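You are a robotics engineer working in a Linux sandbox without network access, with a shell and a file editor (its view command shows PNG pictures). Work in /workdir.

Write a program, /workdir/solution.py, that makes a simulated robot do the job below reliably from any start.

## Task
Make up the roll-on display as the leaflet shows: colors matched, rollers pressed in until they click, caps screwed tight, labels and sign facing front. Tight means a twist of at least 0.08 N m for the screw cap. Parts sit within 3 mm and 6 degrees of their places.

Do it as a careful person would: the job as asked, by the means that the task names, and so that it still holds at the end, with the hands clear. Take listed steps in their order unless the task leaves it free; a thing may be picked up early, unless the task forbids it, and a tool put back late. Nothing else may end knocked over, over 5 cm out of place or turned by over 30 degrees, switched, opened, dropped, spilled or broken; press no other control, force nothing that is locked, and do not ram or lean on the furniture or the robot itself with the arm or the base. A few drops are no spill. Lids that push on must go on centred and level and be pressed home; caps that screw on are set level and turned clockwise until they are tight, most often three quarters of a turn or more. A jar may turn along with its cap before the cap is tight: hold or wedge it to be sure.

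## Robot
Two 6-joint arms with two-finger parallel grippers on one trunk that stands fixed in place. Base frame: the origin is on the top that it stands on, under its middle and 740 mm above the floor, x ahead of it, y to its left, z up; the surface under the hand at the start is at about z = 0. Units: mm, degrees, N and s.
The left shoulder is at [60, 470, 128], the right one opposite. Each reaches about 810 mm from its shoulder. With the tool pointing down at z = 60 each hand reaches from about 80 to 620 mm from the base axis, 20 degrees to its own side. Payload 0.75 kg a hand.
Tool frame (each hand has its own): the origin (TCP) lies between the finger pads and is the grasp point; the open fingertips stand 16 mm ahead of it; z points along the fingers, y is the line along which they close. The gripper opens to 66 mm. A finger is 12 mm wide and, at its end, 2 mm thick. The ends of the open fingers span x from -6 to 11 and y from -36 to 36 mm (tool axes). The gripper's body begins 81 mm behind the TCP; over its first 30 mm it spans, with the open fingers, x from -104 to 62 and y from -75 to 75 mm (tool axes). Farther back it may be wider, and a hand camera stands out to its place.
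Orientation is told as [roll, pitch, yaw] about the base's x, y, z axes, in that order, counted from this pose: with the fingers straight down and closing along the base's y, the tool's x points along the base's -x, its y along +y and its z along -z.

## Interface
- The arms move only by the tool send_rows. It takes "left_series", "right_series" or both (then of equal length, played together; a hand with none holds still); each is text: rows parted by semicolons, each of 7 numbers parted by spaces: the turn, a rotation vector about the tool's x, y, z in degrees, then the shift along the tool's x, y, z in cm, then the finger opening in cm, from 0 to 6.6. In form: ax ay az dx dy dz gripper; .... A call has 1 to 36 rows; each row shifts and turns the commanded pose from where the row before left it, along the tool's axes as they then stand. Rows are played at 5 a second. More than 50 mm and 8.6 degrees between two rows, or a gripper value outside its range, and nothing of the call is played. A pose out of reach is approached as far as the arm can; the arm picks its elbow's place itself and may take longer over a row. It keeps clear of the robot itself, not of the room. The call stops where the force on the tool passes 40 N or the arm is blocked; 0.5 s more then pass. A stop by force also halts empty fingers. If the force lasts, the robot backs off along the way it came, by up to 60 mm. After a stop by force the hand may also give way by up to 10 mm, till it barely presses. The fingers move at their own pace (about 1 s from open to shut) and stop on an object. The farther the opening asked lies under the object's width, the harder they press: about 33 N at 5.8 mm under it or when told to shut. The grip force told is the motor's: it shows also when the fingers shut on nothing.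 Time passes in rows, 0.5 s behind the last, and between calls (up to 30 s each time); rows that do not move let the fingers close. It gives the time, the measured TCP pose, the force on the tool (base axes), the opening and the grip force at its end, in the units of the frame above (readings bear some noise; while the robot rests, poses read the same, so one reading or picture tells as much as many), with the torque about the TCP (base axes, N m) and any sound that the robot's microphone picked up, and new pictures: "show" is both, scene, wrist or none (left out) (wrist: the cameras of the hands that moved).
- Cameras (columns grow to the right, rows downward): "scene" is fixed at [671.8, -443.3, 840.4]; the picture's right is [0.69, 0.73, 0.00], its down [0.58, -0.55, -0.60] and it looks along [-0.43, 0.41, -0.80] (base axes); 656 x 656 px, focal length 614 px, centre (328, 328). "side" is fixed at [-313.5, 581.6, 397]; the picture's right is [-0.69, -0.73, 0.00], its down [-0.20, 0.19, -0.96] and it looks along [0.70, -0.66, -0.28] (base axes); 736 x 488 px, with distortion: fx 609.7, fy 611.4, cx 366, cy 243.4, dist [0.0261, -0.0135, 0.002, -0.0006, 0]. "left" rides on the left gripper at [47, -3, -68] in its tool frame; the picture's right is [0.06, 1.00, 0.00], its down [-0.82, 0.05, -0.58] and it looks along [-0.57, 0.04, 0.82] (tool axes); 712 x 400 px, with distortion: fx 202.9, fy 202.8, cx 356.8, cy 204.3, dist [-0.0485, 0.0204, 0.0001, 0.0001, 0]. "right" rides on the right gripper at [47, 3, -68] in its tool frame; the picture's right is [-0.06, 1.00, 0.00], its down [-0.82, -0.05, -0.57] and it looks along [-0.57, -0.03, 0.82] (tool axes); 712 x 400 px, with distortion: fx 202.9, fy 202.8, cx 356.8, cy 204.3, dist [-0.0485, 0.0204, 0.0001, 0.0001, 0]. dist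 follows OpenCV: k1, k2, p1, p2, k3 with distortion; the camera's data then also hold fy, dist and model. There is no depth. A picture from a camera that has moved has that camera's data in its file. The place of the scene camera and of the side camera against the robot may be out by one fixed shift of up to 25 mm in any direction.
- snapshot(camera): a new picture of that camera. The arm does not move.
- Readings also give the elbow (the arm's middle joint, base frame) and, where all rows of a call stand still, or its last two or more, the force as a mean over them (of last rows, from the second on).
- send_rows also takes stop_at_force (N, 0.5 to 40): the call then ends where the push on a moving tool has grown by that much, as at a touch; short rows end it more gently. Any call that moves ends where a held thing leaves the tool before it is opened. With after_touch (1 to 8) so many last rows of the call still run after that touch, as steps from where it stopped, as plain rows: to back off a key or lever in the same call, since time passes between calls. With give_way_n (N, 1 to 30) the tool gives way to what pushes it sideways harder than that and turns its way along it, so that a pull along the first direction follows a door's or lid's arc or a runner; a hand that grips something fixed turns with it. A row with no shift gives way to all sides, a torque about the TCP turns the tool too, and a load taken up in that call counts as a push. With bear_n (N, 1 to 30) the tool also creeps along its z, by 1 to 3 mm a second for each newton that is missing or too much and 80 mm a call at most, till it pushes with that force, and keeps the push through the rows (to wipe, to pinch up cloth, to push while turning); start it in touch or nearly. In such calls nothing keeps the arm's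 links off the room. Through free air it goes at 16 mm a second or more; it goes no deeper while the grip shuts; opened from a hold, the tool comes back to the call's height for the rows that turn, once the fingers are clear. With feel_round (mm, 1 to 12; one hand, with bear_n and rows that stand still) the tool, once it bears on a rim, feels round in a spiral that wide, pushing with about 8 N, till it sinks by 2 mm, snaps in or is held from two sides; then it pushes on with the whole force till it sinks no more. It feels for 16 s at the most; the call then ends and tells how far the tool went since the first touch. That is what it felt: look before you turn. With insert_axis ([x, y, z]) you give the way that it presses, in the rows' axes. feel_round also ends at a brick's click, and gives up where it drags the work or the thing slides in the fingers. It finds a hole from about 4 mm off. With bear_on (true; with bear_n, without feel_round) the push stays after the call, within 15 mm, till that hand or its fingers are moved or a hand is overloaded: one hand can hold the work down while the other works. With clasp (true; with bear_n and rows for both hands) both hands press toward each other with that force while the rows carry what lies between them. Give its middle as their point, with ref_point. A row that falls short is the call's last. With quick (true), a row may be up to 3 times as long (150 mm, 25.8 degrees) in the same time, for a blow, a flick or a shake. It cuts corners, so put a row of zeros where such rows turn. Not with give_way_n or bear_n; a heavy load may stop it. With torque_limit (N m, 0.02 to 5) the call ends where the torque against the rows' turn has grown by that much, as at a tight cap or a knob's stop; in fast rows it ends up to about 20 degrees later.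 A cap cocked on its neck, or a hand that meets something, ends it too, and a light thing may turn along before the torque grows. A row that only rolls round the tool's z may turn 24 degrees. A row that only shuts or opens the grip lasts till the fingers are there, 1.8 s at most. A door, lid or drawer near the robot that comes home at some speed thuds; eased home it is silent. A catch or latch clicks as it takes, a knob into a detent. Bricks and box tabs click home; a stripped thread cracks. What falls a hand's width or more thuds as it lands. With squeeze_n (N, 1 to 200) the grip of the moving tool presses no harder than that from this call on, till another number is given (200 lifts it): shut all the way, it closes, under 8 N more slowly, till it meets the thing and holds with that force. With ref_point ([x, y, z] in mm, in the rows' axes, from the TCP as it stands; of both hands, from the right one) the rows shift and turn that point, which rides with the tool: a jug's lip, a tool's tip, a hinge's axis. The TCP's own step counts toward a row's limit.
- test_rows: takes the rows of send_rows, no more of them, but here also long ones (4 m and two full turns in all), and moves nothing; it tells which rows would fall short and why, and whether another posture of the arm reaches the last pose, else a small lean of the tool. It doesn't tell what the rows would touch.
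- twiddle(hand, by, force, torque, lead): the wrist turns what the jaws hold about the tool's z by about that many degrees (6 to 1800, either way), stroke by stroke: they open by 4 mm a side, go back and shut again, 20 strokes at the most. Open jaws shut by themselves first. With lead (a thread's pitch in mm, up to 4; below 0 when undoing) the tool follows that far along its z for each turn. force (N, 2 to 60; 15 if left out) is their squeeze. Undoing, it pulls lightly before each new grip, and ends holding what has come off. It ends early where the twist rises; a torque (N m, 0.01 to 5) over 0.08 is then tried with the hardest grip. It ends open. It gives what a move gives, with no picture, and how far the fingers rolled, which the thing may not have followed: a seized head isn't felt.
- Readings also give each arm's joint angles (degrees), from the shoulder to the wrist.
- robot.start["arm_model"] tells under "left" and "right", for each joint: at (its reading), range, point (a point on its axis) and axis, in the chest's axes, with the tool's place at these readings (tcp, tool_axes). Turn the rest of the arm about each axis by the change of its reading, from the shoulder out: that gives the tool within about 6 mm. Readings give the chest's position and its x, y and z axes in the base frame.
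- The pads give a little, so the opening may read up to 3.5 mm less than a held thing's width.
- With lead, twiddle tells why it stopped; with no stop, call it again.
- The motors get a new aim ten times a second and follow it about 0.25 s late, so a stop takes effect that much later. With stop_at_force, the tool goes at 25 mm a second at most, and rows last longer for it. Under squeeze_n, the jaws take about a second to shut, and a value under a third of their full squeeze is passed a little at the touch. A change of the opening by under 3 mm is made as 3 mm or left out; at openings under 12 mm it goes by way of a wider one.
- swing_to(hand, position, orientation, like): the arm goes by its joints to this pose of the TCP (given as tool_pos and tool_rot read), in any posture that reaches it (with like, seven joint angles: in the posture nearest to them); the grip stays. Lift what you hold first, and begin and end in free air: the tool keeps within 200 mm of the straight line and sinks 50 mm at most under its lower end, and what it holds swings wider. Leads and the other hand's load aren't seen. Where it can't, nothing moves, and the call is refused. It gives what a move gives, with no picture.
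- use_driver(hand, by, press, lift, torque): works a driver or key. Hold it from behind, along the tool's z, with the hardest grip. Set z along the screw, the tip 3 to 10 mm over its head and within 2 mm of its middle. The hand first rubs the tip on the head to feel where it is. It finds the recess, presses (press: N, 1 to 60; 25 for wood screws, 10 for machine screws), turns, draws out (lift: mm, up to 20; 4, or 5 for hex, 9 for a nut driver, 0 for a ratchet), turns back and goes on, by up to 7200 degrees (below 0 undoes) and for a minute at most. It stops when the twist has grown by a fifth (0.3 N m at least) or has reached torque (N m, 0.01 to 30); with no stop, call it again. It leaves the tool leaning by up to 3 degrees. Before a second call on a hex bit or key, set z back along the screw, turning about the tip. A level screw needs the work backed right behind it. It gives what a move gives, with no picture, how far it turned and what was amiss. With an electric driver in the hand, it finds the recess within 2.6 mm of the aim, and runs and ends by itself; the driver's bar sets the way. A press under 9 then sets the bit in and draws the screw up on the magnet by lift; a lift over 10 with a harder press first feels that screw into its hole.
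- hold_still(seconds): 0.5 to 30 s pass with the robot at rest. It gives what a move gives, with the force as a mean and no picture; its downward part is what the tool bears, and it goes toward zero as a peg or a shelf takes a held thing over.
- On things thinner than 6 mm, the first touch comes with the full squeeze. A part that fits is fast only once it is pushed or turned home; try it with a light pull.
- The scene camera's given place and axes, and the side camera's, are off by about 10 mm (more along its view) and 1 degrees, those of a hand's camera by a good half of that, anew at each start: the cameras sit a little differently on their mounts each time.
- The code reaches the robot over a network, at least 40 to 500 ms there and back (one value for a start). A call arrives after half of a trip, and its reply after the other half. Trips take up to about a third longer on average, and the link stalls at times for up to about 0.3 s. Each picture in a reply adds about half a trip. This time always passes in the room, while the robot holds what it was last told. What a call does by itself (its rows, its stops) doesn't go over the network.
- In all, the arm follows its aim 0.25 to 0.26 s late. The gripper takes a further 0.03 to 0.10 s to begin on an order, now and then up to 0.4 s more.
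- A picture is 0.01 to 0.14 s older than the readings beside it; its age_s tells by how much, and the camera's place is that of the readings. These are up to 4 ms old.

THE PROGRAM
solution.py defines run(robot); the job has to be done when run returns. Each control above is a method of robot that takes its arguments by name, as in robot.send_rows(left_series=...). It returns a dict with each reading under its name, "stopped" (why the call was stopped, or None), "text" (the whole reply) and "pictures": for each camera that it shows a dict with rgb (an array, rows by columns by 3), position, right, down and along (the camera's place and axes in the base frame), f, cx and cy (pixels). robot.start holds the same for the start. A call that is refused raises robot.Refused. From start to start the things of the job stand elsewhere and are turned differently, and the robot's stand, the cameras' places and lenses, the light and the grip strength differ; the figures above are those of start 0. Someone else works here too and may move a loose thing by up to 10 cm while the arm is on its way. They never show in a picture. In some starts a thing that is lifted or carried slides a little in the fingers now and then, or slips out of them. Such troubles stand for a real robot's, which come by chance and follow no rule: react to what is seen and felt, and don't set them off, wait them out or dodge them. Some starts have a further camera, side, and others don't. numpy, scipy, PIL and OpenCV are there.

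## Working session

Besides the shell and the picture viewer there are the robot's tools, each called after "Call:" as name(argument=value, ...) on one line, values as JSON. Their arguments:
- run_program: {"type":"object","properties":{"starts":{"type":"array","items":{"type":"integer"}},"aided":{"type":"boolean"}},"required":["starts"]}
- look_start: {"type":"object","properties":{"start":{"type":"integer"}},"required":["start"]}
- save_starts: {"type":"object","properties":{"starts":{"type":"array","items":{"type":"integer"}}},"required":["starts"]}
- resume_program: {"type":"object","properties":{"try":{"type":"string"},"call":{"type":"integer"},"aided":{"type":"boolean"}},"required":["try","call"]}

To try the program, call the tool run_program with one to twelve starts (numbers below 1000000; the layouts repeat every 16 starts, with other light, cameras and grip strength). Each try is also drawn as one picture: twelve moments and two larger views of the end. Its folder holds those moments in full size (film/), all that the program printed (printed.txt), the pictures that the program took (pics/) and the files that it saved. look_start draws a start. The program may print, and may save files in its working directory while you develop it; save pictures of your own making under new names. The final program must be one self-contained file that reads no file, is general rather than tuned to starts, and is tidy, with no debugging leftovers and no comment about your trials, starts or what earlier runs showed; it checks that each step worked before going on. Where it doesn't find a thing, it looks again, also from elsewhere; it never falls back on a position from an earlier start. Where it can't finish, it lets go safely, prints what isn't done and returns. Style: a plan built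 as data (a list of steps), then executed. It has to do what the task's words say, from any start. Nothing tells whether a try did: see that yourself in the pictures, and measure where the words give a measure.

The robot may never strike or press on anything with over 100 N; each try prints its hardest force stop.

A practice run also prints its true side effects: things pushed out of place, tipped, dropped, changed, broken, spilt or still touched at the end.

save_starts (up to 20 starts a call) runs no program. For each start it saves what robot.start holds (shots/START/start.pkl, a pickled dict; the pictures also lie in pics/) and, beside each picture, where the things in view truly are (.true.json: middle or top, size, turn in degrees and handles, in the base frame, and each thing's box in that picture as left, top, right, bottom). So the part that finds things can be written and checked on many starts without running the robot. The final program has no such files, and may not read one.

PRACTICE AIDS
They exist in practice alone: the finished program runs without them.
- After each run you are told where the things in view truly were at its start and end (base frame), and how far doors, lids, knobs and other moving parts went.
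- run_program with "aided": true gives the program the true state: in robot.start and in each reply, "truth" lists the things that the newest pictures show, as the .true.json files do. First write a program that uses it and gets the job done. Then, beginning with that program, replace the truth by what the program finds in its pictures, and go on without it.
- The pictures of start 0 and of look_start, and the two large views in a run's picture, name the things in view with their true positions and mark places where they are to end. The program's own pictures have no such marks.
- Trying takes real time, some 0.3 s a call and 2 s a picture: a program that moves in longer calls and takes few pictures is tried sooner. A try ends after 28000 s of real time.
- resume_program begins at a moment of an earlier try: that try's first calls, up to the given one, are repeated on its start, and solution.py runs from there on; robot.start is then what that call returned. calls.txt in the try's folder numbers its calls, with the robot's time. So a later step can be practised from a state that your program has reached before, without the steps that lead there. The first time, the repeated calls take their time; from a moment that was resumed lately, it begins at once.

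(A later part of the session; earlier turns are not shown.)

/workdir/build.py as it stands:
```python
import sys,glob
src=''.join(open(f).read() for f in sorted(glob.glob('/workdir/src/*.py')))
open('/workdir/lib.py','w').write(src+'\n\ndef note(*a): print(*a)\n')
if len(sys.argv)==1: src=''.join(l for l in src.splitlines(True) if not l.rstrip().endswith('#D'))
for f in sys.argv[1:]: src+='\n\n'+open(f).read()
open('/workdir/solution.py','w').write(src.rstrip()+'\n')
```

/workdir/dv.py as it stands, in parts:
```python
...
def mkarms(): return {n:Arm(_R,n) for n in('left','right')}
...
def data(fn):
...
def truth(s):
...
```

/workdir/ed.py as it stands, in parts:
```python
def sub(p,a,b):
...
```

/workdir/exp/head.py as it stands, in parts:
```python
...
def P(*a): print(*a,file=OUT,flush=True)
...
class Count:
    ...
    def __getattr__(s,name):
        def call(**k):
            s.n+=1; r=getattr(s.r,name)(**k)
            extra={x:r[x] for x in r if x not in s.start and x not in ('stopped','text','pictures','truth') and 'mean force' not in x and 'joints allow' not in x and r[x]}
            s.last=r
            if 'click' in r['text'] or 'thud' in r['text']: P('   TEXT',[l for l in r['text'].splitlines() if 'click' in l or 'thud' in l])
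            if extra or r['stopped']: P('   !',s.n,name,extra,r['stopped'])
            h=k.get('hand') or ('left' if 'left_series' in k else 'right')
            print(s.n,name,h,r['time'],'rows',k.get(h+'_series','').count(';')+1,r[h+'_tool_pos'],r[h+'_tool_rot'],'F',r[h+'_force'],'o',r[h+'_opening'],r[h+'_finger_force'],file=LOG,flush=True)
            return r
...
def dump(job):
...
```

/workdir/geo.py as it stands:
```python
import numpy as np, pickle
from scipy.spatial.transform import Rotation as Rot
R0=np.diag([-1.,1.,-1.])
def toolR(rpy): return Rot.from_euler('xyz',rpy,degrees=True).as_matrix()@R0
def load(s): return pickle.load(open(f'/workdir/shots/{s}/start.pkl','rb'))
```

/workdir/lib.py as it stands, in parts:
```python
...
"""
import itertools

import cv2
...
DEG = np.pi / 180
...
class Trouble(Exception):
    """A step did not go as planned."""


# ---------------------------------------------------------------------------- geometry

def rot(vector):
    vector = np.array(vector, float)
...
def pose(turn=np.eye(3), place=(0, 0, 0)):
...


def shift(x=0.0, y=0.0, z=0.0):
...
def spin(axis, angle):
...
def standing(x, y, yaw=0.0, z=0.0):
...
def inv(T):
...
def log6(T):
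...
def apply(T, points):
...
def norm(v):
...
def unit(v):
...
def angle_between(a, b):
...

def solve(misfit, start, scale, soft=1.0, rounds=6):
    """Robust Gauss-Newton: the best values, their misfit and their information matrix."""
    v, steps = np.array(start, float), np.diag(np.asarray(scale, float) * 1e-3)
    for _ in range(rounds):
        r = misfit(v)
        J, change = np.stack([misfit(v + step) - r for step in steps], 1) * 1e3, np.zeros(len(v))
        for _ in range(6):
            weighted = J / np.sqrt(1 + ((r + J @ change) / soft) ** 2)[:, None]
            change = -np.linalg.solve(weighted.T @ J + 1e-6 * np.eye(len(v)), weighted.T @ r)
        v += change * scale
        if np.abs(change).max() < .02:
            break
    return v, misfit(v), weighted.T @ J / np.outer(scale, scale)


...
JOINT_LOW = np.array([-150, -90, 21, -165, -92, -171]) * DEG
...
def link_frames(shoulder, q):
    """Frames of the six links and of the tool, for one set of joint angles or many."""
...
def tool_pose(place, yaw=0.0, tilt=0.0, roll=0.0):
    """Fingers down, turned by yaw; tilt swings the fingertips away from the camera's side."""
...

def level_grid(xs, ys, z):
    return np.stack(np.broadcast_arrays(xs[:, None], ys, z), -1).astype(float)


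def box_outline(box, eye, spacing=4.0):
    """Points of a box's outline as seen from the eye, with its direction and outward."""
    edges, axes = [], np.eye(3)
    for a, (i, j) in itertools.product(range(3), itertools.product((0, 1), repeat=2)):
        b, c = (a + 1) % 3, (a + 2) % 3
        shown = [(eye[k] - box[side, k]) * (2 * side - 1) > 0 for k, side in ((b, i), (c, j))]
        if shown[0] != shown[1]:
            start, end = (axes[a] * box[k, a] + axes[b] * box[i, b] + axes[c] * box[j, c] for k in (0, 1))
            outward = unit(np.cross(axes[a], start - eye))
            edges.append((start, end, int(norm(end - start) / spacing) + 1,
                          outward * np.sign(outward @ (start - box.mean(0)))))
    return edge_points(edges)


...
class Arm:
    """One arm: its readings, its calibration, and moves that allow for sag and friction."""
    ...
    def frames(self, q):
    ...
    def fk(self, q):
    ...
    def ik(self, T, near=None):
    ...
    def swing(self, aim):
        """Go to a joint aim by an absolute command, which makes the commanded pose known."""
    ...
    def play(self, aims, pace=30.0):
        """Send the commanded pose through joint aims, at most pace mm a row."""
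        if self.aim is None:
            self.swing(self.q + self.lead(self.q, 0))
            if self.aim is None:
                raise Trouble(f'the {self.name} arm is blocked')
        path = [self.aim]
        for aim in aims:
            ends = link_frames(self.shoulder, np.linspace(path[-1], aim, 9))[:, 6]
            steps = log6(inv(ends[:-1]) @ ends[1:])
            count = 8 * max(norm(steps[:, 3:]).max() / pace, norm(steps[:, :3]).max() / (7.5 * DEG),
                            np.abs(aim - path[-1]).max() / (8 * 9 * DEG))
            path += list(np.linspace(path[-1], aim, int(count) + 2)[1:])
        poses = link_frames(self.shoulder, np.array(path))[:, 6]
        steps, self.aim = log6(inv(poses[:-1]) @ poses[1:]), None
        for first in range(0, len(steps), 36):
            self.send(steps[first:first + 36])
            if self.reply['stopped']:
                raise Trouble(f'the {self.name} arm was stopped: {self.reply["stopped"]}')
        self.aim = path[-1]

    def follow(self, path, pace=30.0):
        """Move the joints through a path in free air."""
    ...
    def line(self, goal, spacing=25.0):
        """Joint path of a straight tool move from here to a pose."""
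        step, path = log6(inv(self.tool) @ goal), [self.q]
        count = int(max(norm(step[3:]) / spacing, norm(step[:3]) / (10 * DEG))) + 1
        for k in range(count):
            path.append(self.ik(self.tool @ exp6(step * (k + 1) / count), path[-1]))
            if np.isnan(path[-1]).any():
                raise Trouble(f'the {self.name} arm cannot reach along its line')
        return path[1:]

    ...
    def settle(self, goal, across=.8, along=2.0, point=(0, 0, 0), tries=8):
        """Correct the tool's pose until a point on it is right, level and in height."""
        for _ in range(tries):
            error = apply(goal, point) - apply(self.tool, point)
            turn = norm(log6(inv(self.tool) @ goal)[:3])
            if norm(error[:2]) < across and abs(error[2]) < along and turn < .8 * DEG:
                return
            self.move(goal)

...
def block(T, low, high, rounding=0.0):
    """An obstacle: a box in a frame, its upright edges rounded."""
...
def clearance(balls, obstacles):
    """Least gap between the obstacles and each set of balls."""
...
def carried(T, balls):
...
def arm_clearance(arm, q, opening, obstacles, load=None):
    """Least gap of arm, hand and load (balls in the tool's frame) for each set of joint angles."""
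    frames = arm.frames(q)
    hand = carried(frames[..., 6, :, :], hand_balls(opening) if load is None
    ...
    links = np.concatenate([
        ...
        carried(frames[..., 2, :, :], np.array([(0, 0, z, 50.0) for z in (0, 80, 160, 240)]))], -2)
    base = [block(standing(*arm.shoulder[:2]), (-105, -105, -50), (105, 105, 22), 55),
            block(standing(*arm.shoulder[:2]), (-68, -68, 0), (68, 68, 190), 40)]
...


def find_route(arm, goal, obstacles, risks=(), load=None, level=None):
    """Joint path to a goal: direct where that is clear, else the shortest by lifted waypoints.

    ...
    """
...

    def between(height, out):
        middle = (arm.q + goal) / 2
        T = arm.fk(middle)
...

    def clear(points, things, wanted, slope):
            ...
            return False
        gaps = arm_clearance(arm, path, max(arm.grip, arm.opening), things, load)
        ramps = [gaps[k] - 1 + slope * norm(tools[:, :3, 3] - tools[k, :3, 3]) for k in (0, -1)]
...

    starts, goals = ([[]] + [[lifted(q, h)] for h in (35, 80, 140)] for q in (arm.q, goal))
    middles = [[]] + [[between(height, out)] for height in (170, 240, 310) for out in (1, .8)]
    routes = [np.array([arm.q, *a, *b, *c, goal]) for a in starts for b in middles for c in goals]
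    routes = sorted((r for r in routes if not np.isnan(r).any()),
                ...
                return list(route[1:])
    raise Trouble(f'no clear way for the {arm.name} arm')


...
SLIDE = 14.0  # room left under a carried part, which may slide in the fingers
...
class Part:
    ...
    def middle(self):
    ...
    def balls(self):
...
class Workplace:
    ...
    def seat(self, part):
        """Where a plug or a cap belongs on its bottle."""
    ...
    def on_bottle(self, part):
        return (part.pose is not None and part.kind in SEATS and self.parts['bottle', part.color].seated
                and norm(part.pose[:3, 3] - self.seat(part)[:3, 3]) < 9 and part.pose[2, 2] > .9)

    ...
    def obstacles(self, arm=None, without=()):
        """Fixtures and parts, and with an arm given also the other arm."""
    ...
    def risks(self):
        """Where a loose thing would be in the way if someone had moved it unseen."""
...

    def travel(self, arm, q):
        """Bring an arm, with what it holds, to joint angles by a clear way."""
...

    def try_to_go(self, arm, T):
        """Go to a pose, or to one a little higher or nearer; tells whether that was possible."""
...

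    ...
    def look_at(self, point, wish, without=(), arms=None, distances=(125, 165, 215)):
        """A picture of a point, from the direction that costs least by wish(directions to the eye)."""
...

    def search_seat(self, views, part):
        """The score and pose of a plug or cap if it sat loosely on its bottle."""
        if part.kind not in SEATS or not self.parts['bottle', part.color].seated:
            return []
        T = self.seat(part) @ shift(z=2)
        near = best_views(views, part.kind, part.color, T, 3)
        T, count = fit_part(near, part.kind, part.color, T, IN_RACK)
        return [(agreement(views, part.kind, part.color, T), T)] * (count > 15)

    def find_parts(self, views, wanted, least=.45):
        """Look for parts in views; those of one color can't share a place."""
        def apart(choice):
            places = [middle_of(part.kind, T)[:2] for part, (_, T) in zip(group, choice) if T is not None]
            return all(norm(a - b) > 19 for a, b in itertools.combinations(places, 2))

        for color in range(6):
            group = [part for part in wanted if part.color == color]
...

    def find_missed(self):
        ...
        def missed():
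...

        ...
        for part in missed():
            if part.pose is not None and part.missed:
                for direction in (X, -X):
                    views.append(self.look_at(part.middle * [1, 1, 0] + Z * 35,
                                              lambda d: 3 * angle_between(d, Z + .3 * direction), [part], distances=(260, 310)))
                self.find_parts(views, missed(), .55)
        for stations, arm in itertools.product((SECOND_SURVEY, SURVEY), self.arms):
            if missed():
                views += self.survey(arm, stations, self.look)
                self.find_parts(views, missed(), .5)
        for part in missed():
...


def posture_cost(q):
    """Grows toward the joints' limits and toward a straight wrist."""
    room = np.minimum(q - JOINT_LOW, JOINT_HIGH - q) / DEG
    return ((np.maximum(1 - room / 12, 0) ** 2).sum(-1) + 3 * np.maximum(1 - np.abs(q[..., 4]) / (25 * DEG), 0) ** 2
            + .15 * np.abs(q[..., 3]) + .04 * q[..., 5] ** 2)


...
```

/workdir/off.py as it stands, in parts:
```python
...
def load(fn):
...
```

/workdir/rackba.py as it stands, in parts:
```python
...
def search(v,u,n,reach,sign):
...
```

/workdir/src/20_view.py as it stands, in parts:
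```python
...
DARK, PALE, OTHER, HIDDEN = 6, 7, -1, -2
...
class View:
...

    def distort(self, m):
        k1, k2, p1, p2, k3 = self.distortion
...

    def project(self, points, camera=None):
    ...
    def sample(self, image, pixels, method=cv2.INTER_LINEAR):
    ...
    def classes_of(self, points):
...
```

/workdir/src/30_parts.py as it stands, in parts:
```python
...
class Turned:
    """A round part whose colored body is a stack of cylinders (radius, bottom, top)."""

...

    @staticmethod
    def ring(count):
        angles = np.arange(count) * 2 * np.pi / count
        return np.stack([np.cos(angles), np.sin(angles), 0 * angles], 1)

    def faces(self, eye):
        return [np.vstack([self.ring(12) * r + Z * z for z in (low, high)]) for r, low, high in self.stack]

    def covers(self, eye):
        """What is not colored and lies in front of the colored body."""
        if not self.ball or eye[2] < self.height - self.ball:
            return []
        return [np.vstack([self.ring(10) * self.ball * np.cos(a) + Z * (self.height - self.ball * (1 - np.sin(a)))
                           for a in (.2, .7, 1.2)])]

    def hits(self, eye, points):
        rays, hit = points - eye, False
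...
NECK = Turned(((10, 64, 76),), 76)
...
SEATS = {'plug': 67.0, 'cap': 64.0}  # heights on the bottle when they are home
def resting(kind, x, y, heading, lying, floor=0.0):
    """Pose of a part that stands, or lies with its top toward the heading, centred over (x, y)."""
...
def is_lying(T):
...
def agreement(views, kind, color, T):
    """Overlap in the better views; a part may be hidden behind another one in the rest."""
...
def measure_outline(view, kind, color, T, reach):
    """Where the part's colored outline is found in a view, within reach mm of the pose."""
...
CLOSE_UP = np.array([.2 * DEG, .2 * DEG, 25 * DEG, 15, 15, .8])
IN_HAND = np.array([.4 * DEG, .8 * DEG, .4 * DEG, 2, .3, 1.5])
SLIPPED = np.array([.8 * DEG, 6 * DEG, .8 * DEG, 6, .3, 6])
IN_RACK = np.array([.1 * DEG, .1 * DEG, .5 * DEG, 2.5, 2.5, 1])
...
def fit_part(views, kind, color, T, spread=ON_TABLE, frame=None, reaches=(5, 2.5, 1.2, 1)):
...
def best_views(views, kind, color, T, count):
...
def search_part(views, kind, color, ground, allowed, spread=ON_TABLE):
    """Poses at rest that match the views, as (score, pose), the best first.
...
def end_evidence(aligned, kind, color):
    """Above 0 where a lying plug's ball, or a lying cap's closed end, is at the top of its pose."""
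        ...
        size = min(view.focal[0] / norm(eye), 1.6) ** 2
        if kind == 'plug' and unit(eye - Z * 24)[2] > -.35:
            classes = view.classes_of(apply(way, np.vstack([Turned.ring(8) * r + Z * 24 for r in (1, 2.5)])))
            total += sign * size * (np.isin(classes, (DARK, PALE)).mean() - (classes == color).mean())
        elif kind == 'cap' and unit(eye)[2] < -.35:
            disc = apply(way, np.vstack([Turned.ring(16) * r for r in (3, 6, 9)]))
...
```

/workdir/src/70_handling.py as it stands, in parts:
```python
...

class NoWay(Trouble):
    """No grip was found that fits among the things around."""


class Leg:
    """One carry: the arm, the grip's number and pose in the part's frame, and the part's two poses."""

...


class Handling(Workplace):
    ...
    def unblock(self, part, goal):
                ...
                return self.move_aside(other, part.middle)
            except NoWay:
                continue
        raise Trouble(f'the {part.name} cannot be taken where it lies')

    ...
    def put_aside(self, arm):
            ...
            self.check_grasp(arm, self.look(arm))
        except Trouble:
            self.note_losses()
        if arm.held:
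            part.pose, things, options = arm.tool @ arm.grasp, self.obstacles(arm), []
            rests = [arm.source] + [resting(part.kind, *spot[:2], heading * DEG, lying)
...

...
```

View /workdir/v/m1.png

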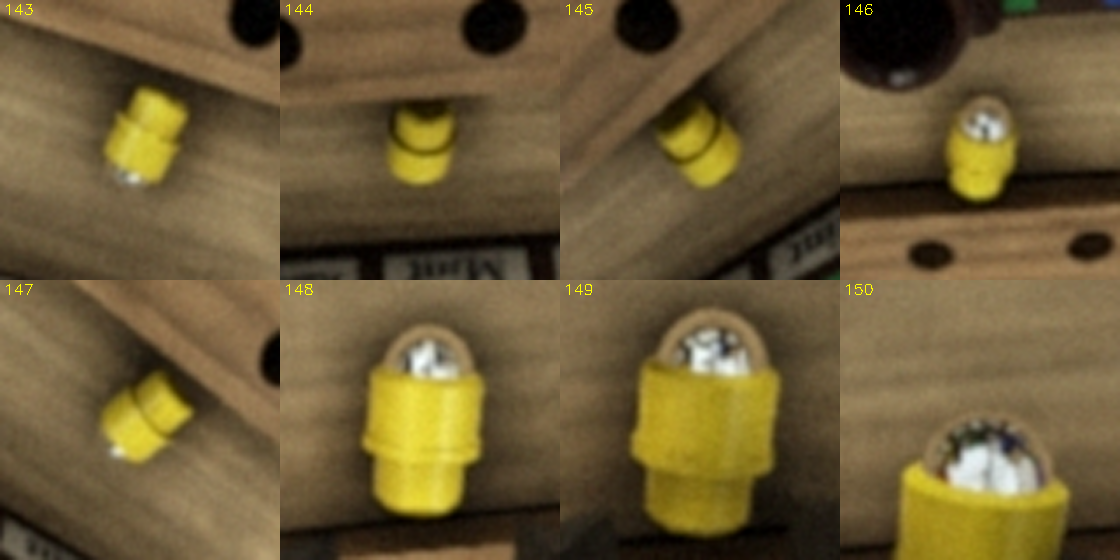

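```bash
cd /workdir && sed -i "s/and 'joints allow' not in x and r\[x\]/and 'joints allow' not in x and 'stops so far' not in x and r[x]/" exp/head.py && cat > exp/probe.py <<'E'
import re
def run(robot):
    rng=np.random.default_rng(1); out=[]
    for name,count in (('right',420),('left',120)):
        arm=Arm(robot,name); sh=arm.shoulder
        T0=tool_pose((300,330*arm.side,200)); arm.swing(arm.ik(T0)); T0=link_frames(sh,arm.aim)[6]
        n=0
        while n<count:
            az=rng.uniform(-25,110)*DEG*-arm.side; z=rng.choice([16,20,25,40,60,90]); o=rng.choice([24,34,46,66])
            u=np.array([np.cos(az),np.sin(az),0]); ang=(rng.uniform(-180,180)*DEG,rng.uniform(-35,35)*DEG*rng.choice([0,1,1]),rng.uniform(-17,17)*DEG*rng.choice([0,1]))
            rs=np.r_[250,np.arange(210,99,-5)]
            Ts=np.array([tool_pose((sh+u*r)*[1,1,0]+Z*z,*ang) for r in rs]); q=arm.ik(Ts); ok=~np.isnan(q).any(1)
            if not ok[:10].all() or abs(q[0,5]-arm.aim[5])>150*DEG: continue
            k=len(ok) if ok.all() else ok.argmin(); Ts,q,rs=Ts[:k],q[:k],rs[:k]
            pre=link_frames(sh,np.linspace(arm.aim,arm.ik(shift(z=80)@Ts[0],q[0]),5))[:,6]
            if np.isnan(pre).any(): continue
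            P_=np.concatenate([pre,Ts]); steps=log6(inv(P_[:-1])@P_[1:])
            rows=';'.join(' '.join(f'{v:.4f}' for v in (*s[:3]/DEG,*s[3:]/10,o/10)) for s in steps)
            try: r=robot.test_rows(**{name+'_series':rows})
            except robot.Refused as e: P('refused',e); continue
            n+=1; out.append((name,rs,q,Ts,o,r['text']))
            if n<4: P(r['text'])
    pickle.dump(out,open('probe.pkl','wb'))
E
python3 build.py exp/head.py exp/probe.py
```

```text
(no output)
```

Call:
run_program(starts=[0])

```text
start 0: the program ran to its end; ended at 130 s after 542 calls; force stops 0; side effects: none; picture: runs/029_start0/film.png
truly, at the start (base frame, mm): lavender oil bottle middle [389.0, 362.0, 38.0], turned -126.0 degrees; rose oil bottle middle [455.0, 13.0, 38.0], turned -28.0 degrees; orange oil bottle middle [214.0, 190.0, 38.0], turned 60.0 degrees; lemon oil bottle middle [252.0, 262.0, 38.0], turned 94.0 degrees; mint oil bottle middle [318.0, 281.0, 38.0], turned -136.0 degrees; juniper oil bottle middle [498.0, 329.0, 38.0], turned 65.0 degrees; wooden sign middle [431.0, -367.0, 76.0], turned -83.0 degrees; roller plug middle [92.0, -247.0, 9.0], turned 52.0 degrees; screw cap middle [344.0, -364.0, 17.0], turned -128.0 degrees; roller plug middle [279.0, -177.0, 9.0], turned -29.0 degrees; screw cap middle [142.0, -363.0, 17.0], turned -100.0 degrees; roller plug middle [388.0, 196.0, 9.0], turned -7.0 degrees; screw cap middle [249.0, -263.0, 17.0], turned -86.0 degrees; roller plug middle [463.0, 144.0, 9.0], turned -138.0 degrees; screw cap middle [307.0, -447.0, 17.0], turned -125.0 degrees; roller plug middle [457.0, -81.0, 9.0], turned 33.0 degrees
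truly, at the end (base frame, mm): lavender oil bottle middle [389.0, 362.0, 38.0], turned -126.0 degrees; rose oil bottle middle [455.0, 13.0, 38.0], turned -28.0 degrees; orange oil bottle middle [214.0, 190.0, 38.0], turned 60.0 degrees; lemon oil bottle middle [252.0, 262.0, 38.0], turned 94.0 degrees; mint oil bottle middle [318.0, 281.0, 38.0], turned -136.0 degrees; juniper oil bottle middle [498.0, 329.0, 38.0], turned 65.0 degrees; wooden sign middle [431.0, -367.0, 76.0], turned -83.0 degrees; roller plug middle [92.0, -247.0, 9.0], turned 52.0 degrees; screw cap middle [344.0, -364.0, 17.0], turned -128.0 degrees; roller plug middle [279.0, -177.0, 9.0], turned -29.0 degrees; screw cap middle [142.0, -363.0, 17.0], turned -100.0 degrees; roller plug middle [388.0, 196.0, 9.0], turned -7.0 degrees; screw cap middle [249.0, -263.0, 17.0], turned -86.0 degrees; roller plug middle [463.0, 144.0, 9.0], turned -138.0 degrees; screw cap middle [307.0, -447.0, 17.0], turned -125.0 degrees; roller plug middle [457.0, -81.0, 9.0], turned 33.0 degrees
```

```bash
cd /workdir && head -c 900 runs/029_start0/out.txt; cat > t9.py <<'E'
import pickle,re,collections
from lib import *
D=pickle.load(open('runs/029_start0/probe.pkl','rb'))
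c=collections.Counter(re.sub(r'[\d.]+','N',m) for d in D for m in re.findall(r'row \d+: ([^;)]*)',d[5])[:1]); print(c)
print([d[5][:300] for d in D if 'body' in d[5]][:2])
E
python3 t9.py
```

```text
right hand would fall short: row 18, 19, 20, 21, 22, 23, 24, 25, 26, 27, 28 (row 18: the arm would meet the robot's body; short by 4.0 mm and 0.0 degrees; no clear posture reaches the last pose from here)
right hand would fall short: row 14, 15, 16, 17, 18, 19, 20, 21, 22, 23, 24, 25, 26, 27, 28 (row 14: the arm would meet the robot's body; short by 6.0 mm and 0.0 degrees; no clear posture reaches the last pose from here)
right hand would fall short: row 15, 16, 17, 18, 19, 20, 21, 22, 23, 24, 25, 26, 27, 28 (row 15: the arm would meet the robot's body; short by 4.0 mm and 0.0 degrees; no clear posture reaches the last pose from here)
left hand would fall short: row 16, 17, 18, 19, 20, 21, 22, 23, 24, 25, 26, 27, 28 (row 16: the arm would meet the robot's body; short by 4.0 mm and 0.0 degrees; no clear posture reaches the last pose from here)
left hand would fall short: row 14, 15, 16, 1Counter({"the arm would meet the robot's body": 540})
["right hand would fall short: row 18, 19, 20, 21, 22, 23, 24, 25, 26, 27, 28 (row 18: the arm would meet the robot's body; short by 4.0 mm and 0.0 degrees; no clear posture reaches the last pose from here)", "right hand would fall short: row 14, 15, 16, 17, 18, 19, 20, 21, 22, 23, 24, 25, 26, 27, 28 (row 14: the arm would meet the robot's body; short by 6.0 mm and 0.0 degrees; no clear posture reaches the last pose from here)"]
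```

```bash
cd /workdir && cat > t9.py <<'E'
import pickle,re,collections
from dv import *
from scipy.optimize import least_squares
D=pickle.load(open('runs/029_start0/probe.pkl','rb')); A=mkarms(); S=[]
for name,rs,q,Ts,o,text in D:
    m=re.search(r'\(row (\d+): .*?short by ([\d.]+) mm',text); k=int(m[1])-5
    if k<1: continue
    sh=A[name].shoulder; r=rs[k]+min(float(m[2]),5 if k>1 else 40); T=Ts[k].copy(); u=unit((T[:3,3]-sh)*[1,1,0]); T[:3,3]+=u*(r-rs[k])
    S.append((name,r,T,o,A[name].ik(T,q[k]),u))
print(len(S),np.percentile([s[1] for s in S],[0,5,25,50,75,95,100]))
g=np.array([arm_clearance(A[s[0]],s[4],s[3],[]) for s in S]); print('model gap at the boundary',np.percentile(g,[0,5,25,50,75,95,100]))
for z in (16,20,25,40,60,90):
    k=[i for i,s in enumerate(S) if abs(s[2][2,3]-z)<1]; print(z,np.percentile(g[k],[0,25,50,75,100]),np.percentile([S[i][1] for i in k],[0,25,50,75,100]))
# direction to the base in tool axes
import math
for lo in range(-180,180,30):
    k=[i for i,s in enumerate(S) if lo<=np.degrees(np.arctan2(*(-s[5]@s[2][:3,:3])[1::-1]))<lo+30 and s[2][2,2]<-.995]
    if k: print(lo,[(int(S[i][1]),int(S[i][2][2,3]),int(S[i][3]),int(g[i])) for i in k[:9]])
pickle.dump(S,open('probeS.pkl','wb'))
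E
python3 t9.py
```

```text
540 [110. 130. 145. 160. 175. 200. 249.]
model gap at the boundary [-53.04 -26.72  -4.86   5.55  15.19  27.28  41.47]
16 [-25.14   3.47  13.06  19.43  35.46] [110.   160.   173.5  183.25 238.  ]
20 [-26.68   0.6    8.71  16.87  34.14] [125. 150. 164. 178. 228.]
25 [-24.35  -0.17   9.16  18.28  41.47] [115. 150. 170. 180. 249.]
40 [-48.04  -0.01   7.46  12.87  37.56] [120. 148. 170. 175. 246.]
60 [-43.66  -9.49   3.33  10.42  31.6 ] [120. 145. 160. 170. 194.]
90 [-53.04 -23.76 -13.66  -0.32  32.17] [115. 138. 145. 153. 165.]
-180 [(140, 60, 46, -28), (160, 20, 24, -10), (158, 20, 66, -26), (150, 25, 66, -24), (139, 40, 24, -48), (135, 90, 24, -26), (135, 40, 24, -45), (160, 16, 46, -18)]
-150 [(160, 40, 34, 2), (165, 60, 46, 6), (149, 90, 24, -17), (140, 90, 24, -19), (138, 90, 46, -19), (140, 90, 46, -15), (165, 25, 24, 5), (173, 20, 24, 18), (140, 90, 66, -14)]
-120 [(175, 25, 66, 17), (175, 25, 24, 17), (170, 25, 34, 8), (145, 90, 46, -13), (175, 16, 66, 19), (170, 40, 66, 16), (180, 20, 46, 17), (154, 90, 24, -7), (165, 60, 34, 11)]
-90 [(180, 20, 46, 19), (178, 16, 66, 11), (170, 16, 34, 3), (150, 90, 34, -12), (150, 90, 24, -14), (175, 16, 24, 13), (169, 25, 46, 6), (183, 16, 66, 10), (165, 25, 66, 6)]
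-60 [(164, 60, 46, -11), (179, 40, 24, 2), (170, 25, 24, -5), (179, 20, 34, 5), (140, 90, 66, -25), (168, 20, 24, 0), (164, 20, 34, 2), (180, 25, 24, 7), (174, 40, 24, 7)]
-30 [(150, 25, 34, 0), (124, 90, 24, -14), (130, 60, 34, -21), (145, 25, 24, -3), (145, 60, 34, -13), (150, 20, 46, -10), (155, 16, 34, -1), (140, 20, 66, -7), (140, 16, 34, 0)]
0 [(160, 20, 24, 0), (145, 25, 66, -10), (145, 25, 34, -8), (130, 90, 66, -22), (145, 25, 46, -1), (140, 16, 34, 2), (129, 60, 34, -13), (149, 25, 34, 0), (150, 16, 24, -2)]
30 [(155, 40, 24, 0), (175, 40, 66, 8), (140, 90, 34, -26), (140, 90, 34, -25), (165, 25, 24, 1), (170, 40, 46, 0), (160, 20, 34, -6), (165, 25, 24, -1), (130, 90, 66, -21)]
60 [(158, 90, 24, -2), (145, 90, 66, -8), (170, 60, 34, 5), (175, 16, 24, 15), (165, 40, 46, 8), (173, 40, 24, 17), (175, 20, 24, 19), (153, 90, 34, -12), (170, 20, 66, 16)]
90 [(165, 60, 46, 6), (175, 25, 24, 19), (180, 20, 24, 11), (140, 90, 24, -10), (178, 20, 46, 11), (170, 20, 24, 12), (154, 90, 46, -13), (170, 40, 66, 11), (180, 25, 46, 14)]
120 [(153, 60, 24, -1), (159, 20, 34, -7)]
150 [(160, 16, 66, -25)]
```

```bash
cd /workdir && cat > t9.py <<'E'
import pickle
from dv import *
from scipy.optimize import least_squares
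S=pickle.load(open('probeS.pkl','rb')); A=mkarms()
T=np.array([s[2] for s in S]); sh=np.array([A[s[0]].shoulder*[1,1,0] for s in S])
def gap(p):
    h=p[0]; B=p[1:].reshape(-1,4); B=np.vstack([B,B*[1,-1,1,1]])
    P=apply(T,B[:,:3])-sh[:,None]; d=np.hypot(norm(P[...,:2]),np.maximum(P[...,2]-h,0))-B[:,3]
    return d.min(1)
rng=np.random.default_rng(0)
for n in (2,3,4):
    best=None
    for t in range(25):
        p0=np.r_[rng.uniform(60,160),np.c_[rng.uniform(-50,40,n),rng.uniform(0,70,n),rng.uniform(-130,0,n),rng.uniform(90,130,n)].ravel()]
        r=least_squares(gap,p0,loss='soft_l1',f_scale=3,max_nfev=60)
        if best is None or r.cost<best.cost: best=r
    print(n,best.x[0].round(),best.x[1:].reshape(-1,4).round().tolist(),np.percentile(best.fun,[0,1,5,25,50,75,95,99,100]))
k=np.argsort(-best.fun)[:8]
for i in k: print(S[i][0],int(S[i][1]),S[i][2][2,3],S[i][3],np.degrees(S[i][4]).round(),(-S[i][5]@S[i][2][:3,:3]).round(2),best.fun[i].round())
E
python3 t9.py
```

```text
2 41.0 [[-4.0, 28.0, -109.0, 173.0], [2.0, 35.0, -21.0, 138.0]] [-21.77 -15.54 -10.65  -4.7    0.06   3.7    9.61  16.69  44.07]
3 42.0 [[2.0, 34.0, -24.0, 140.0], [-10.0, -0.0, -164.0, 204.0], [-2.0, 37.0, -97.0, 161.0]] [-22.03 -13.87 -10.6   -4.3    0.1    3.65   9.58  16.1   22.81]
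4 44.0 [[-14.0, 50.0, -41.0, 127.0], [0.0, 33.0, -0.0, 128.0], [-7.0, 22.0, -137.0, 185.0], [14.0, 46.0, -44.0, 132.0]] [-20.24 -14.28  -9.83  -3.94   0.22   3.41   7.45  14.13  32.44]
right 249 25.0 66 [  55.  -11.  152.  -46.   34. -110.] [-0.9   0.27 -0.35] 32.0
left 247 25.0 24 [  25.  -15.  153.  -34.   27. -112.] [-0.81  0.46 -0.36] 25.0
right 170 16.0 34 [124. -16. 154. -18.  47.  22.] [ 0.99  0.13 -0.01] 23.0
left 246 40.0 34 [ -32.  -19.  155.  -43.   28. -102.] [-0.78  0.45 -0.43] 20.0
left 173 16.0 24 [-34. -17. 155.  23.  45. -22.] [ 0.97 -0.22 -0.06] 18.0
right 185 16.0 34 [ 86. -23. 159.  -0.  33.   0.] [ 0.98 -0.   -0.2 ] 14.0
right 195 16.0 34 [  21.  -11.  151.   28.   47. -121.] [ 0.18  0.98 -0.07] 14.0
left 190 25.0 24 [-41. -20. 158.  35.  42. -59.] [ 0.95  0.2  -0.24] 13.0
```

```bash
cd /workdir && cat > t9.py <<'E'
import pickle
from dv import *
from scipy.optimize import least_squares
S=pickle.load(open('probeS.pkl','rb')); A=mkarms()
T=np.array([s[2] for s in S]); sh=np.array([A[s[0]].shoulder*[1,1,0] for s in S])
def gap(p):
    a,b,h,x0,h2,dr=p[:6]; B=p[6:].reshape(-1,4); B=np.vstack([B,B*[1,-1,1,1]])
    P=apply(T,B[:,:3])-sh[:,None]-X*x0
    d=norm(np.maximum(np.stack([abs(P[...,0])-a,abs(P[...,1])-b,P[...,2]-h],-1),0))-B[:,3]
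    P=P+X*x0
    d2=np.hypot(norm(P[...,:2]),np.maximum(P[...,2]-h2,0))-B[:,3]-dr
    return np.minimum(d,d2).min(1)
rng=np.random.default_rng(0)
for n in (2,3,4):
    best=None
    for t in range(22):
        p0=np.r_[rng.uniform(20,80,2),rng.uniform(10,90),0,rng.uniform(100,160),rng.uniform(20,60),np.c_[rng.uniform(-50,40,n),rng.uniform(0,70,n),rng.uniform(-130,0,n),rng.uniform(40,90,n)].ravel()]
        r=least_squares(gap,p0,loss='soft_l1',f_scale=3,max_nfev=50)
        if best is None or r.cost<best.cost: best=r
    print(n,best.x[:6].round(),best.x[6:].reshape(-1,4).round().tolist(),np.percentile(best.fun,[0,1,5,25,50,75,95,99,100]))
E
timeout 550 python3 t9.py
```

```text
2 [    23.     16.     64.     -1. -11588.  11504.] [[-1.0, 35.0, -60.0, 121.0], [1.0, 31.0, -4.0, 104.0]] [-15.34 -10.62  -7.42  -2.61  -0.05   3.03   9.04  13.24  25.84]
3 [34. 24. 58.  1. 42. 36.] [[-0.0, 35.0, -12.0, 94.0], [20.0, 52.0, -44.0, 85.0], [-8.0, 25.0, -122.0, 140.0]] [-18.65 -14.55  -8.28  -2.94   0.09   2.74   9.05  14.11  30.01]
4 [265. 244.  35. 127.  67. 122.] [[-2.0, 37.0, -44.0, 13.0], [-9.0, 12.0, -105.0, 30.0], [-27.0, -59.0, 132.0, -122.0], [2.0, 31.0, 6.0, -0.0]] [-17.97 -11.38  -6.94   0.     0.     0.     6.28  10.52  13.13]
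```

```bash
cd /workdir && cat > p1.py <<'E'
from ed import *
# ---- base
sub('10_base.py','''    """A step did not go as planned."""
''','''    """A step did not go as planned."""


class NoWay(Trouble):
    """No grip, way or viewpoint was found that fits among the things around."""
''')
sub('10_base.py','import itertools\n','import copy\nimport itertools\n')
between('70_handling.py','class NoWay(Trouble):','class Leg:','')
# ---- arm
sub('40_arm.py','''                raise Trouble(f'the {self.name} arm was stopped: {self.reply["stopped"]}')
''','''                raise Trouble(f'the {self.name} arm was stopped: {self.reply["stopped"]}')
            if 'out of reach' in self.reply['text'] and np.abs(self.q - path[min(first + 36, len(steps))]).max() > 5 * DEG:
                raise NoWay(f'the {self.name} arm falls short')
''')
sub('40_arm.py',"raise Trouble(f'the {self.name} arm cannot reach along its line')","raise NoWay(f'the {self.name} arm cannot reach along its line')")
sub('40_arm.py','''        for _ in range(tries):
            error = apply(goal, point) - apply(self.tool, point)
            turn = norm(log6(inv(self.tool) @ goal)[:3])
            if norm(error[:2]) < across and abs(error[2]) < along and turn < .8 * DEG:
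                return
''','''        for done in range(tries):
            error = apply(goal, point) - apply(self.tool, point)
            turn = norm(log6(inv(self.tool) @ goal)[:3])
            in_touch = done and norm(error) > 3 and self.force @ unit(error) < -9
            if in_touch or (norm(error[:2]) < across and abs(error[2]) < along and turn < .8 * DEG):
                return
''')
# ---- room
between('50_room.py',"    base = [block(standing(*arm.shoulder[:2])","def find_route",'''    return np.min([clearance(hand, obstacles), clearance(links, obstacles), base_gap(arm, frames[..., 6, :, :]) + 6], 0)


def base_gap(arm, tools):
    """About how far the hand is from where the robot won't let it near the arm's own base."""
    spheres = np.array([(x, s * y, z, r) for x, y, z, r in ((-4, 28, -109, 173.0), (2, 35, -21, 138.0)) for s in (1, -1)])
    places = apply(tools, spheres[:, :3]) - arm.shoulder * [1, 1, 0]
    return (np.hypot(norm(places[..., :2]), np.maximum(places[..., 2] - 41, 0)) - spheres[:, 3]).min(-1)


''')
sub('50_room.py',"def find_route(arm, goal, obstacles, risks=(), load=None, level=None):","def find_route(arm, start, goal, opening, obstacles, risks=(), load=None, level=None):")
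sub('50_room.py',"middle = (arm.q + goal) / 2","middle = (start + goal) / 2")
sub('50_room.py',"max(arm.grip, arm.opening), things, load)","opening, things, load)")
sub('50_room.py',"for q in (arm.q, goal))","for q in (start, goal))")
sub('50_room.py',"np.array([arm.q, *a, *b, *c, goal])","np.array([start, *a, *b, *c, goal])")
sub('50_room.py',"raise Trouble(f'no clear way","raise NoWay(f'no clear way")
# ---- scene
between('60_scene.py',"    def travel(self, arm, q):","    def try_to_go",'''    @staticmethod
    def carrying_route(arm, start, goal, part, grasp, opening, things):
        load = carried(grasp, part.balls())
        load = np.vstack([load, carried(pose(place=-SLIDE * arm.fk(start)[2, :3]), load)])
        upright = part.kind in ('bottle', 'sign') and all((arm.fk(end) @ grasp)[2, 2] > .95 for end in (start, goal))
        return find_route(arm, start, goal, opening, things, (), load, grasp[:3, 2] if upright else None)

    def travel(self, arm, q):
        """Bring an arm, with what it holds, to joint angles by a clear way."""
        things = self.obstacles(arm)
        if arm.held:
            arm.follow(self.carrying_route(arm, arm.q, q, arm.held, arm.grasp, arm.opening, things), 22)
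        else:
            arm.follow(find_route(arm, arm.q, q, max(arm.grip, arm.opening), things, self.risks()), 35)

''')
sub('60_scene.py','''                except Trouble:
                    if arm.aim is None:
                        raise
        return False''','''                except NoWay:
                    continue
        return False''')
sub('60_scene.py','''            except Trouble:
                if arm.aim is None:
                    raise
        raise Trouble('there is no place to look from')''','''            except NoWay:
                continue
        raise NoWay('there is no place to look from')''')
between('60_scene.py',"    def search_seat(self, views, part):","    def find_parts",'''    def search_seat(self, views, part):
        """Scores and poses of a plug or cap if it sat loosely on its bottle, level or askew."""
        if part.kind not in SEATS or not self.parts['bottle', part.color].seated:
            return []
        kind, color, found = part.kind, part.color, []
        pivot = self.parts['bottle', color].pose @ shift(z=NECK.height)
        near = best_views(views, kind, color, self.seat(part) @ shift(z=2), 3)
        for axis in [0 * X, *Turned.ring(6)] if near else []:
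            askew = norm(axis)
            T = pivot @ spin(axis, 18 * DEG) @ inv(pivot) @ self.seat(part) @ shift(z=2.5 + 3 * askew)
            T, count = fit_part(near, kind, color, T, IN_RACK * ([60, 60, 1, .7, .7, 2] if askew else 1), pivot)
            if count > 15:
                found.append((agreement(views, kind, color, T) - .05 * askew, T))
        return sorted(found, key=lambda f: -f[0])

''')
between('60_scene.py',"            if part.pose is not None and part.missed:\n","        for stations, arm in itertools.product((SECOND",'''            if part.pose is not None and part.missed:
                place = np.r_[part.middle[:2], 110 if abs(apply(inv(self.rack), part.middle)[0]) < 45 else 35]
                for direction in (X, -X):
                    with contextlib.suppress(NoWay):
                        views.append(self.look_at(place, lambda d: 3 * angle_between(d, Z + .3 * direction), [part],
                                                  distances=(295 - place[2], 345 - place[2])))
                if views:
                    self.find_parts(views, missed(), .55)
''')
sub('10_base.py','import copy\n','import contextlib\nimport copy\n')
sub('60_scene.py',"and norm(part.pose[:3, 3] - self.seat(part)[:3, 3]) < 9 and part.pose[2, 2] > .9)","and norm(part.pose[:3, 3] - self.seat(part)[:3, 3]) < 7 and part.pose[2, 2] > np.cos(8 * DEG))")
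sub('60_scene.py',"    return ((np.maximum(1 - room / 12, 0) ** 2).sum(-1) + 3 * np.maximum(1 - np.abs(q[..., 4]) / (25 * DEG), 0) ** 2\n",
"    return ((np.maximum(1 - room / 12, 0) ** 2).sum(-1) + 3 * np.maximum(1 - np.abs(q[..., 4]) / (25 * DEG), 0) ** 2\n            + 3 * np.maximum(1 - (q[..., 2] - JOINT_LOW[2]) / (22 * DEG), 0) ** 2\n")
sub('60_scene.py','Grows toward the joints\' limits and toward a straight wrist.','Grows toward the joints\' limits and toward a straight wrist or elbow.')
# ---- view
sub('20_view.py',"    def distort(self, m):",'''    def shaded(self, point, color):
        """A copy in which all that is dark against the surroundings of a point counts as a color."""
        other, value = copy.copy(self), self.rgb.max(-1)
        around = self.project(point) + level_grid(*[np.arange(-60, 61, 4)] * 2, 0).reshape(-1, 3)[:, :2]
        bright = np.percentile(self.sample(value, around), 88)
        other.classes = np.where((value < .55 * bright) & (self.classes != HIDDEN), color, self.classes)
        return other

    def distort(self, m):''')
between('35_fixtures.py',"def level_grid","def box_outline","")
sub('10_base.py',"def solve(",'''def level_grid(xs, ys, z):
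    return np.stack(np.broadcast_arrays(xs[:, None], ys, z), -1).astype(float)


def solve(''')
# ---- parts
sub('30_parts.py',"IN_HAND = np.array([.4 * DEG, .8 * DEG, .4 * DEG, 2, .3, 1.5])","IN_HAND = np.array([.4 * DEG, .8 * DEG, .4 * DEG, 2, .3, .35])  # z along the line of sight")
between('30_parts.py',"        if kind == 'plug' and unit(eye - Z * 24)","        elif kind == 'cap'",'''        if kind == 'plug' and unit(eye - Z * 24)[2] > -.5:
            classes = view.classes_of(apply(way, np.vstack([Turned.ring(8) * r + Z * z for r in (1, 3) for z in (22.5, 24.5)])))
            support = len(measure_outline(view, kind, color, way, 1)[0]) / 60
            total += sign * size * (1.5 * (classes == PALE).mean() - (classes == color).mean())
''')
E
python3 p1.py && python3 build.py exp/head.py exp/e4.py && cat > t9.py <<'E'
from dv import *
import lib,pickle
lib.note=lambda *a:None
# evidence for lying plugs: all near views, both ways
for run in ('028_start1','028_start3'):
    A,rack,V,extra=data(f'runs/{run}/data.pkl'); s=int(run.split('start')[1]); P=[t for t in truth(s) if 'plug' in t['name']]
    pl=[(np.array(t['centre'],float),t['yaw']) for t in P]+([(np.array([314,-174,9.]),0)] if s==3 else [])
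    for place,yaw in pl:
        rows=[]
        for i,v in enumerate(V):
            if i<28 or norm(v.eye-place)>175: continue
            c=v.classes_of(place+np.array([[0,0,0],[0,0,4.]]))
            if not 0<=c[0]<6: continue
            f=[x for x in search_part([v],'plug',c[0],lambda p:0*p[...,0],lambda p:norm(p-place)<14,CLOSE_UP) if is_lying(x[1])]
            if not f or f[0][0]<.6: continue
            T=f[0][1]; h=np.arctan2(T[1,2],T[0,2])
            if rows and np.cos(h-rows[0][1])<0: h+=np.pi
            out=[]
            for hh in (h,h+np.pi):
                m=apply(T,Z*10.4); u=np.array([np.cos(hh),np.sin(hh),0]); m=m+3.1*u
                W=fit_part([v],'plug',c[0],resting('plug',*m[:2],hh,True),CLOSE_UP)
                out.append((W[1],agreement([v],'plug',c[0],W[0]),W[0]))
            rows.append((i,h,f"{i}: e{end_evidence([(v,out[0][2])],'plug',c[0]):+.1f} n{out[0][0]-out[1][0]:+d} a{out[0][1]-out[1][1]:+.2f} v{unit(v.eye-place)@out[0][2][:3,2]:+.1f}"))
        if rows: print(run[-1],place[:2],yaw,int(np.degrees(rows[0][1])),' | '.join(r[2] for r in rows[:7]))
E
python3 t9.py
```

```text
1 [423. 195.] -91.0 -157 131: e-0.8 n+9 a+0.07 v-0.3 | 132: e-1.4 n+9 a+0.10 v-0.4 | 133: e-2.2 n+0 a+0.01 v-0.3
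1 [ 428. -269.] -7.0 -71 140: e-1.2 n+19 a+0.12 v-0.4 | 141: e-1.9 n+23 a+0.14 v-0.4 | 142: e-2.1 n+13 a+0.07 v-0.3
1 [ 448. -167.] 113.0 177 148: e-2.2 n+17 a+0.10 v-0.4 | 149: e-2.2 n+26 a+0.12 v-0.4 | 150: e-1.4 n+9 a+0.06 v-0.3
1 [329. 205.] 165.0 -15 86: e-1.4 n-16 a-0.07 v-0.1 | 87: e-1.7 n-15 a-0.07 v-0.1 | 88: e-1.3 n-13 a-0.09 v-0.2 | 99: e-0.4 n-28 a-0.12 v+0.3 | 100: e+0.0 n-33 a-0.14 v+0.3 | 101: e-0.5 n-34 a-0.12 v+0.3 | 129: e-1.3 n-12 a-0.09 v-0.2
1 [295. 150.] -179.0 -178 33: e-0.3 n+14 a+0.07 v-0.3 | 34: e-0.7 n+10 a+0.10 v-0.4
3 [162. -76.] -64.0 -3 30: e+0.5 n+9 a+0.12 v-0.5 | 31: e-0.9 n+3 a+0.05 v-0.4 | 56: e+1.3 n+17 a+0.13 v+0.3 | 57: e+1.9 n+24 a+0.14 v+0.3 | 58: e+1.3 n+9 a+0.11 v+0.3 | 81: e+1.1 n+15 a+0.04 v-0.2 | 91: e+0.5 n+9 a+0.07 v-0.2
3 [ 562. -331.] 1.0 63 107: e+3.8 n+23 a+0.06 v+0.1 | 108: e+4.4 n+28 a+0.09 v+0.1 | 109: e+6.0 n-15 a+0.02 v+0.1
3 [495.  -3.] -46.0 -45 125: e+4.8 n+19 a+0.19 v+0.3 | 126: e+2.0 n+10 a+0.19 v+0.4
3 [ 331. -138.] 4.0 174 60: e-0.6 n-15 a-0.12 v-0.5 | 139: e-2.0 n-19 a-0.07 v+0.1
3 [427. 136.] 58.0 -38 33: e-1.2 n-7 a-0.10 v-0.2 | 35: e-0.2 n-8 a-0.14 v-0.5 | 36: e-1.9 n-19 a-0.11 v-0.2 | 37: e-2.9 n-8 a-0.10 v-0.2 | 38: e-1.9 n-20 a-0.12 v-0.2 | 43: e+0.0 n-1 a-0.05 v-0.2 | 44: e+0.0 n+4 a-0.08 v-0.4
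3 [ 314. -174.] 0 -10 140: e+0.6 n+28 a+0.11 v-0.2 | 148: e+4.3 n+17 a+0.06 v+0.2 | 149: e+3.7 n+18 a+0.12 v+0.2
```

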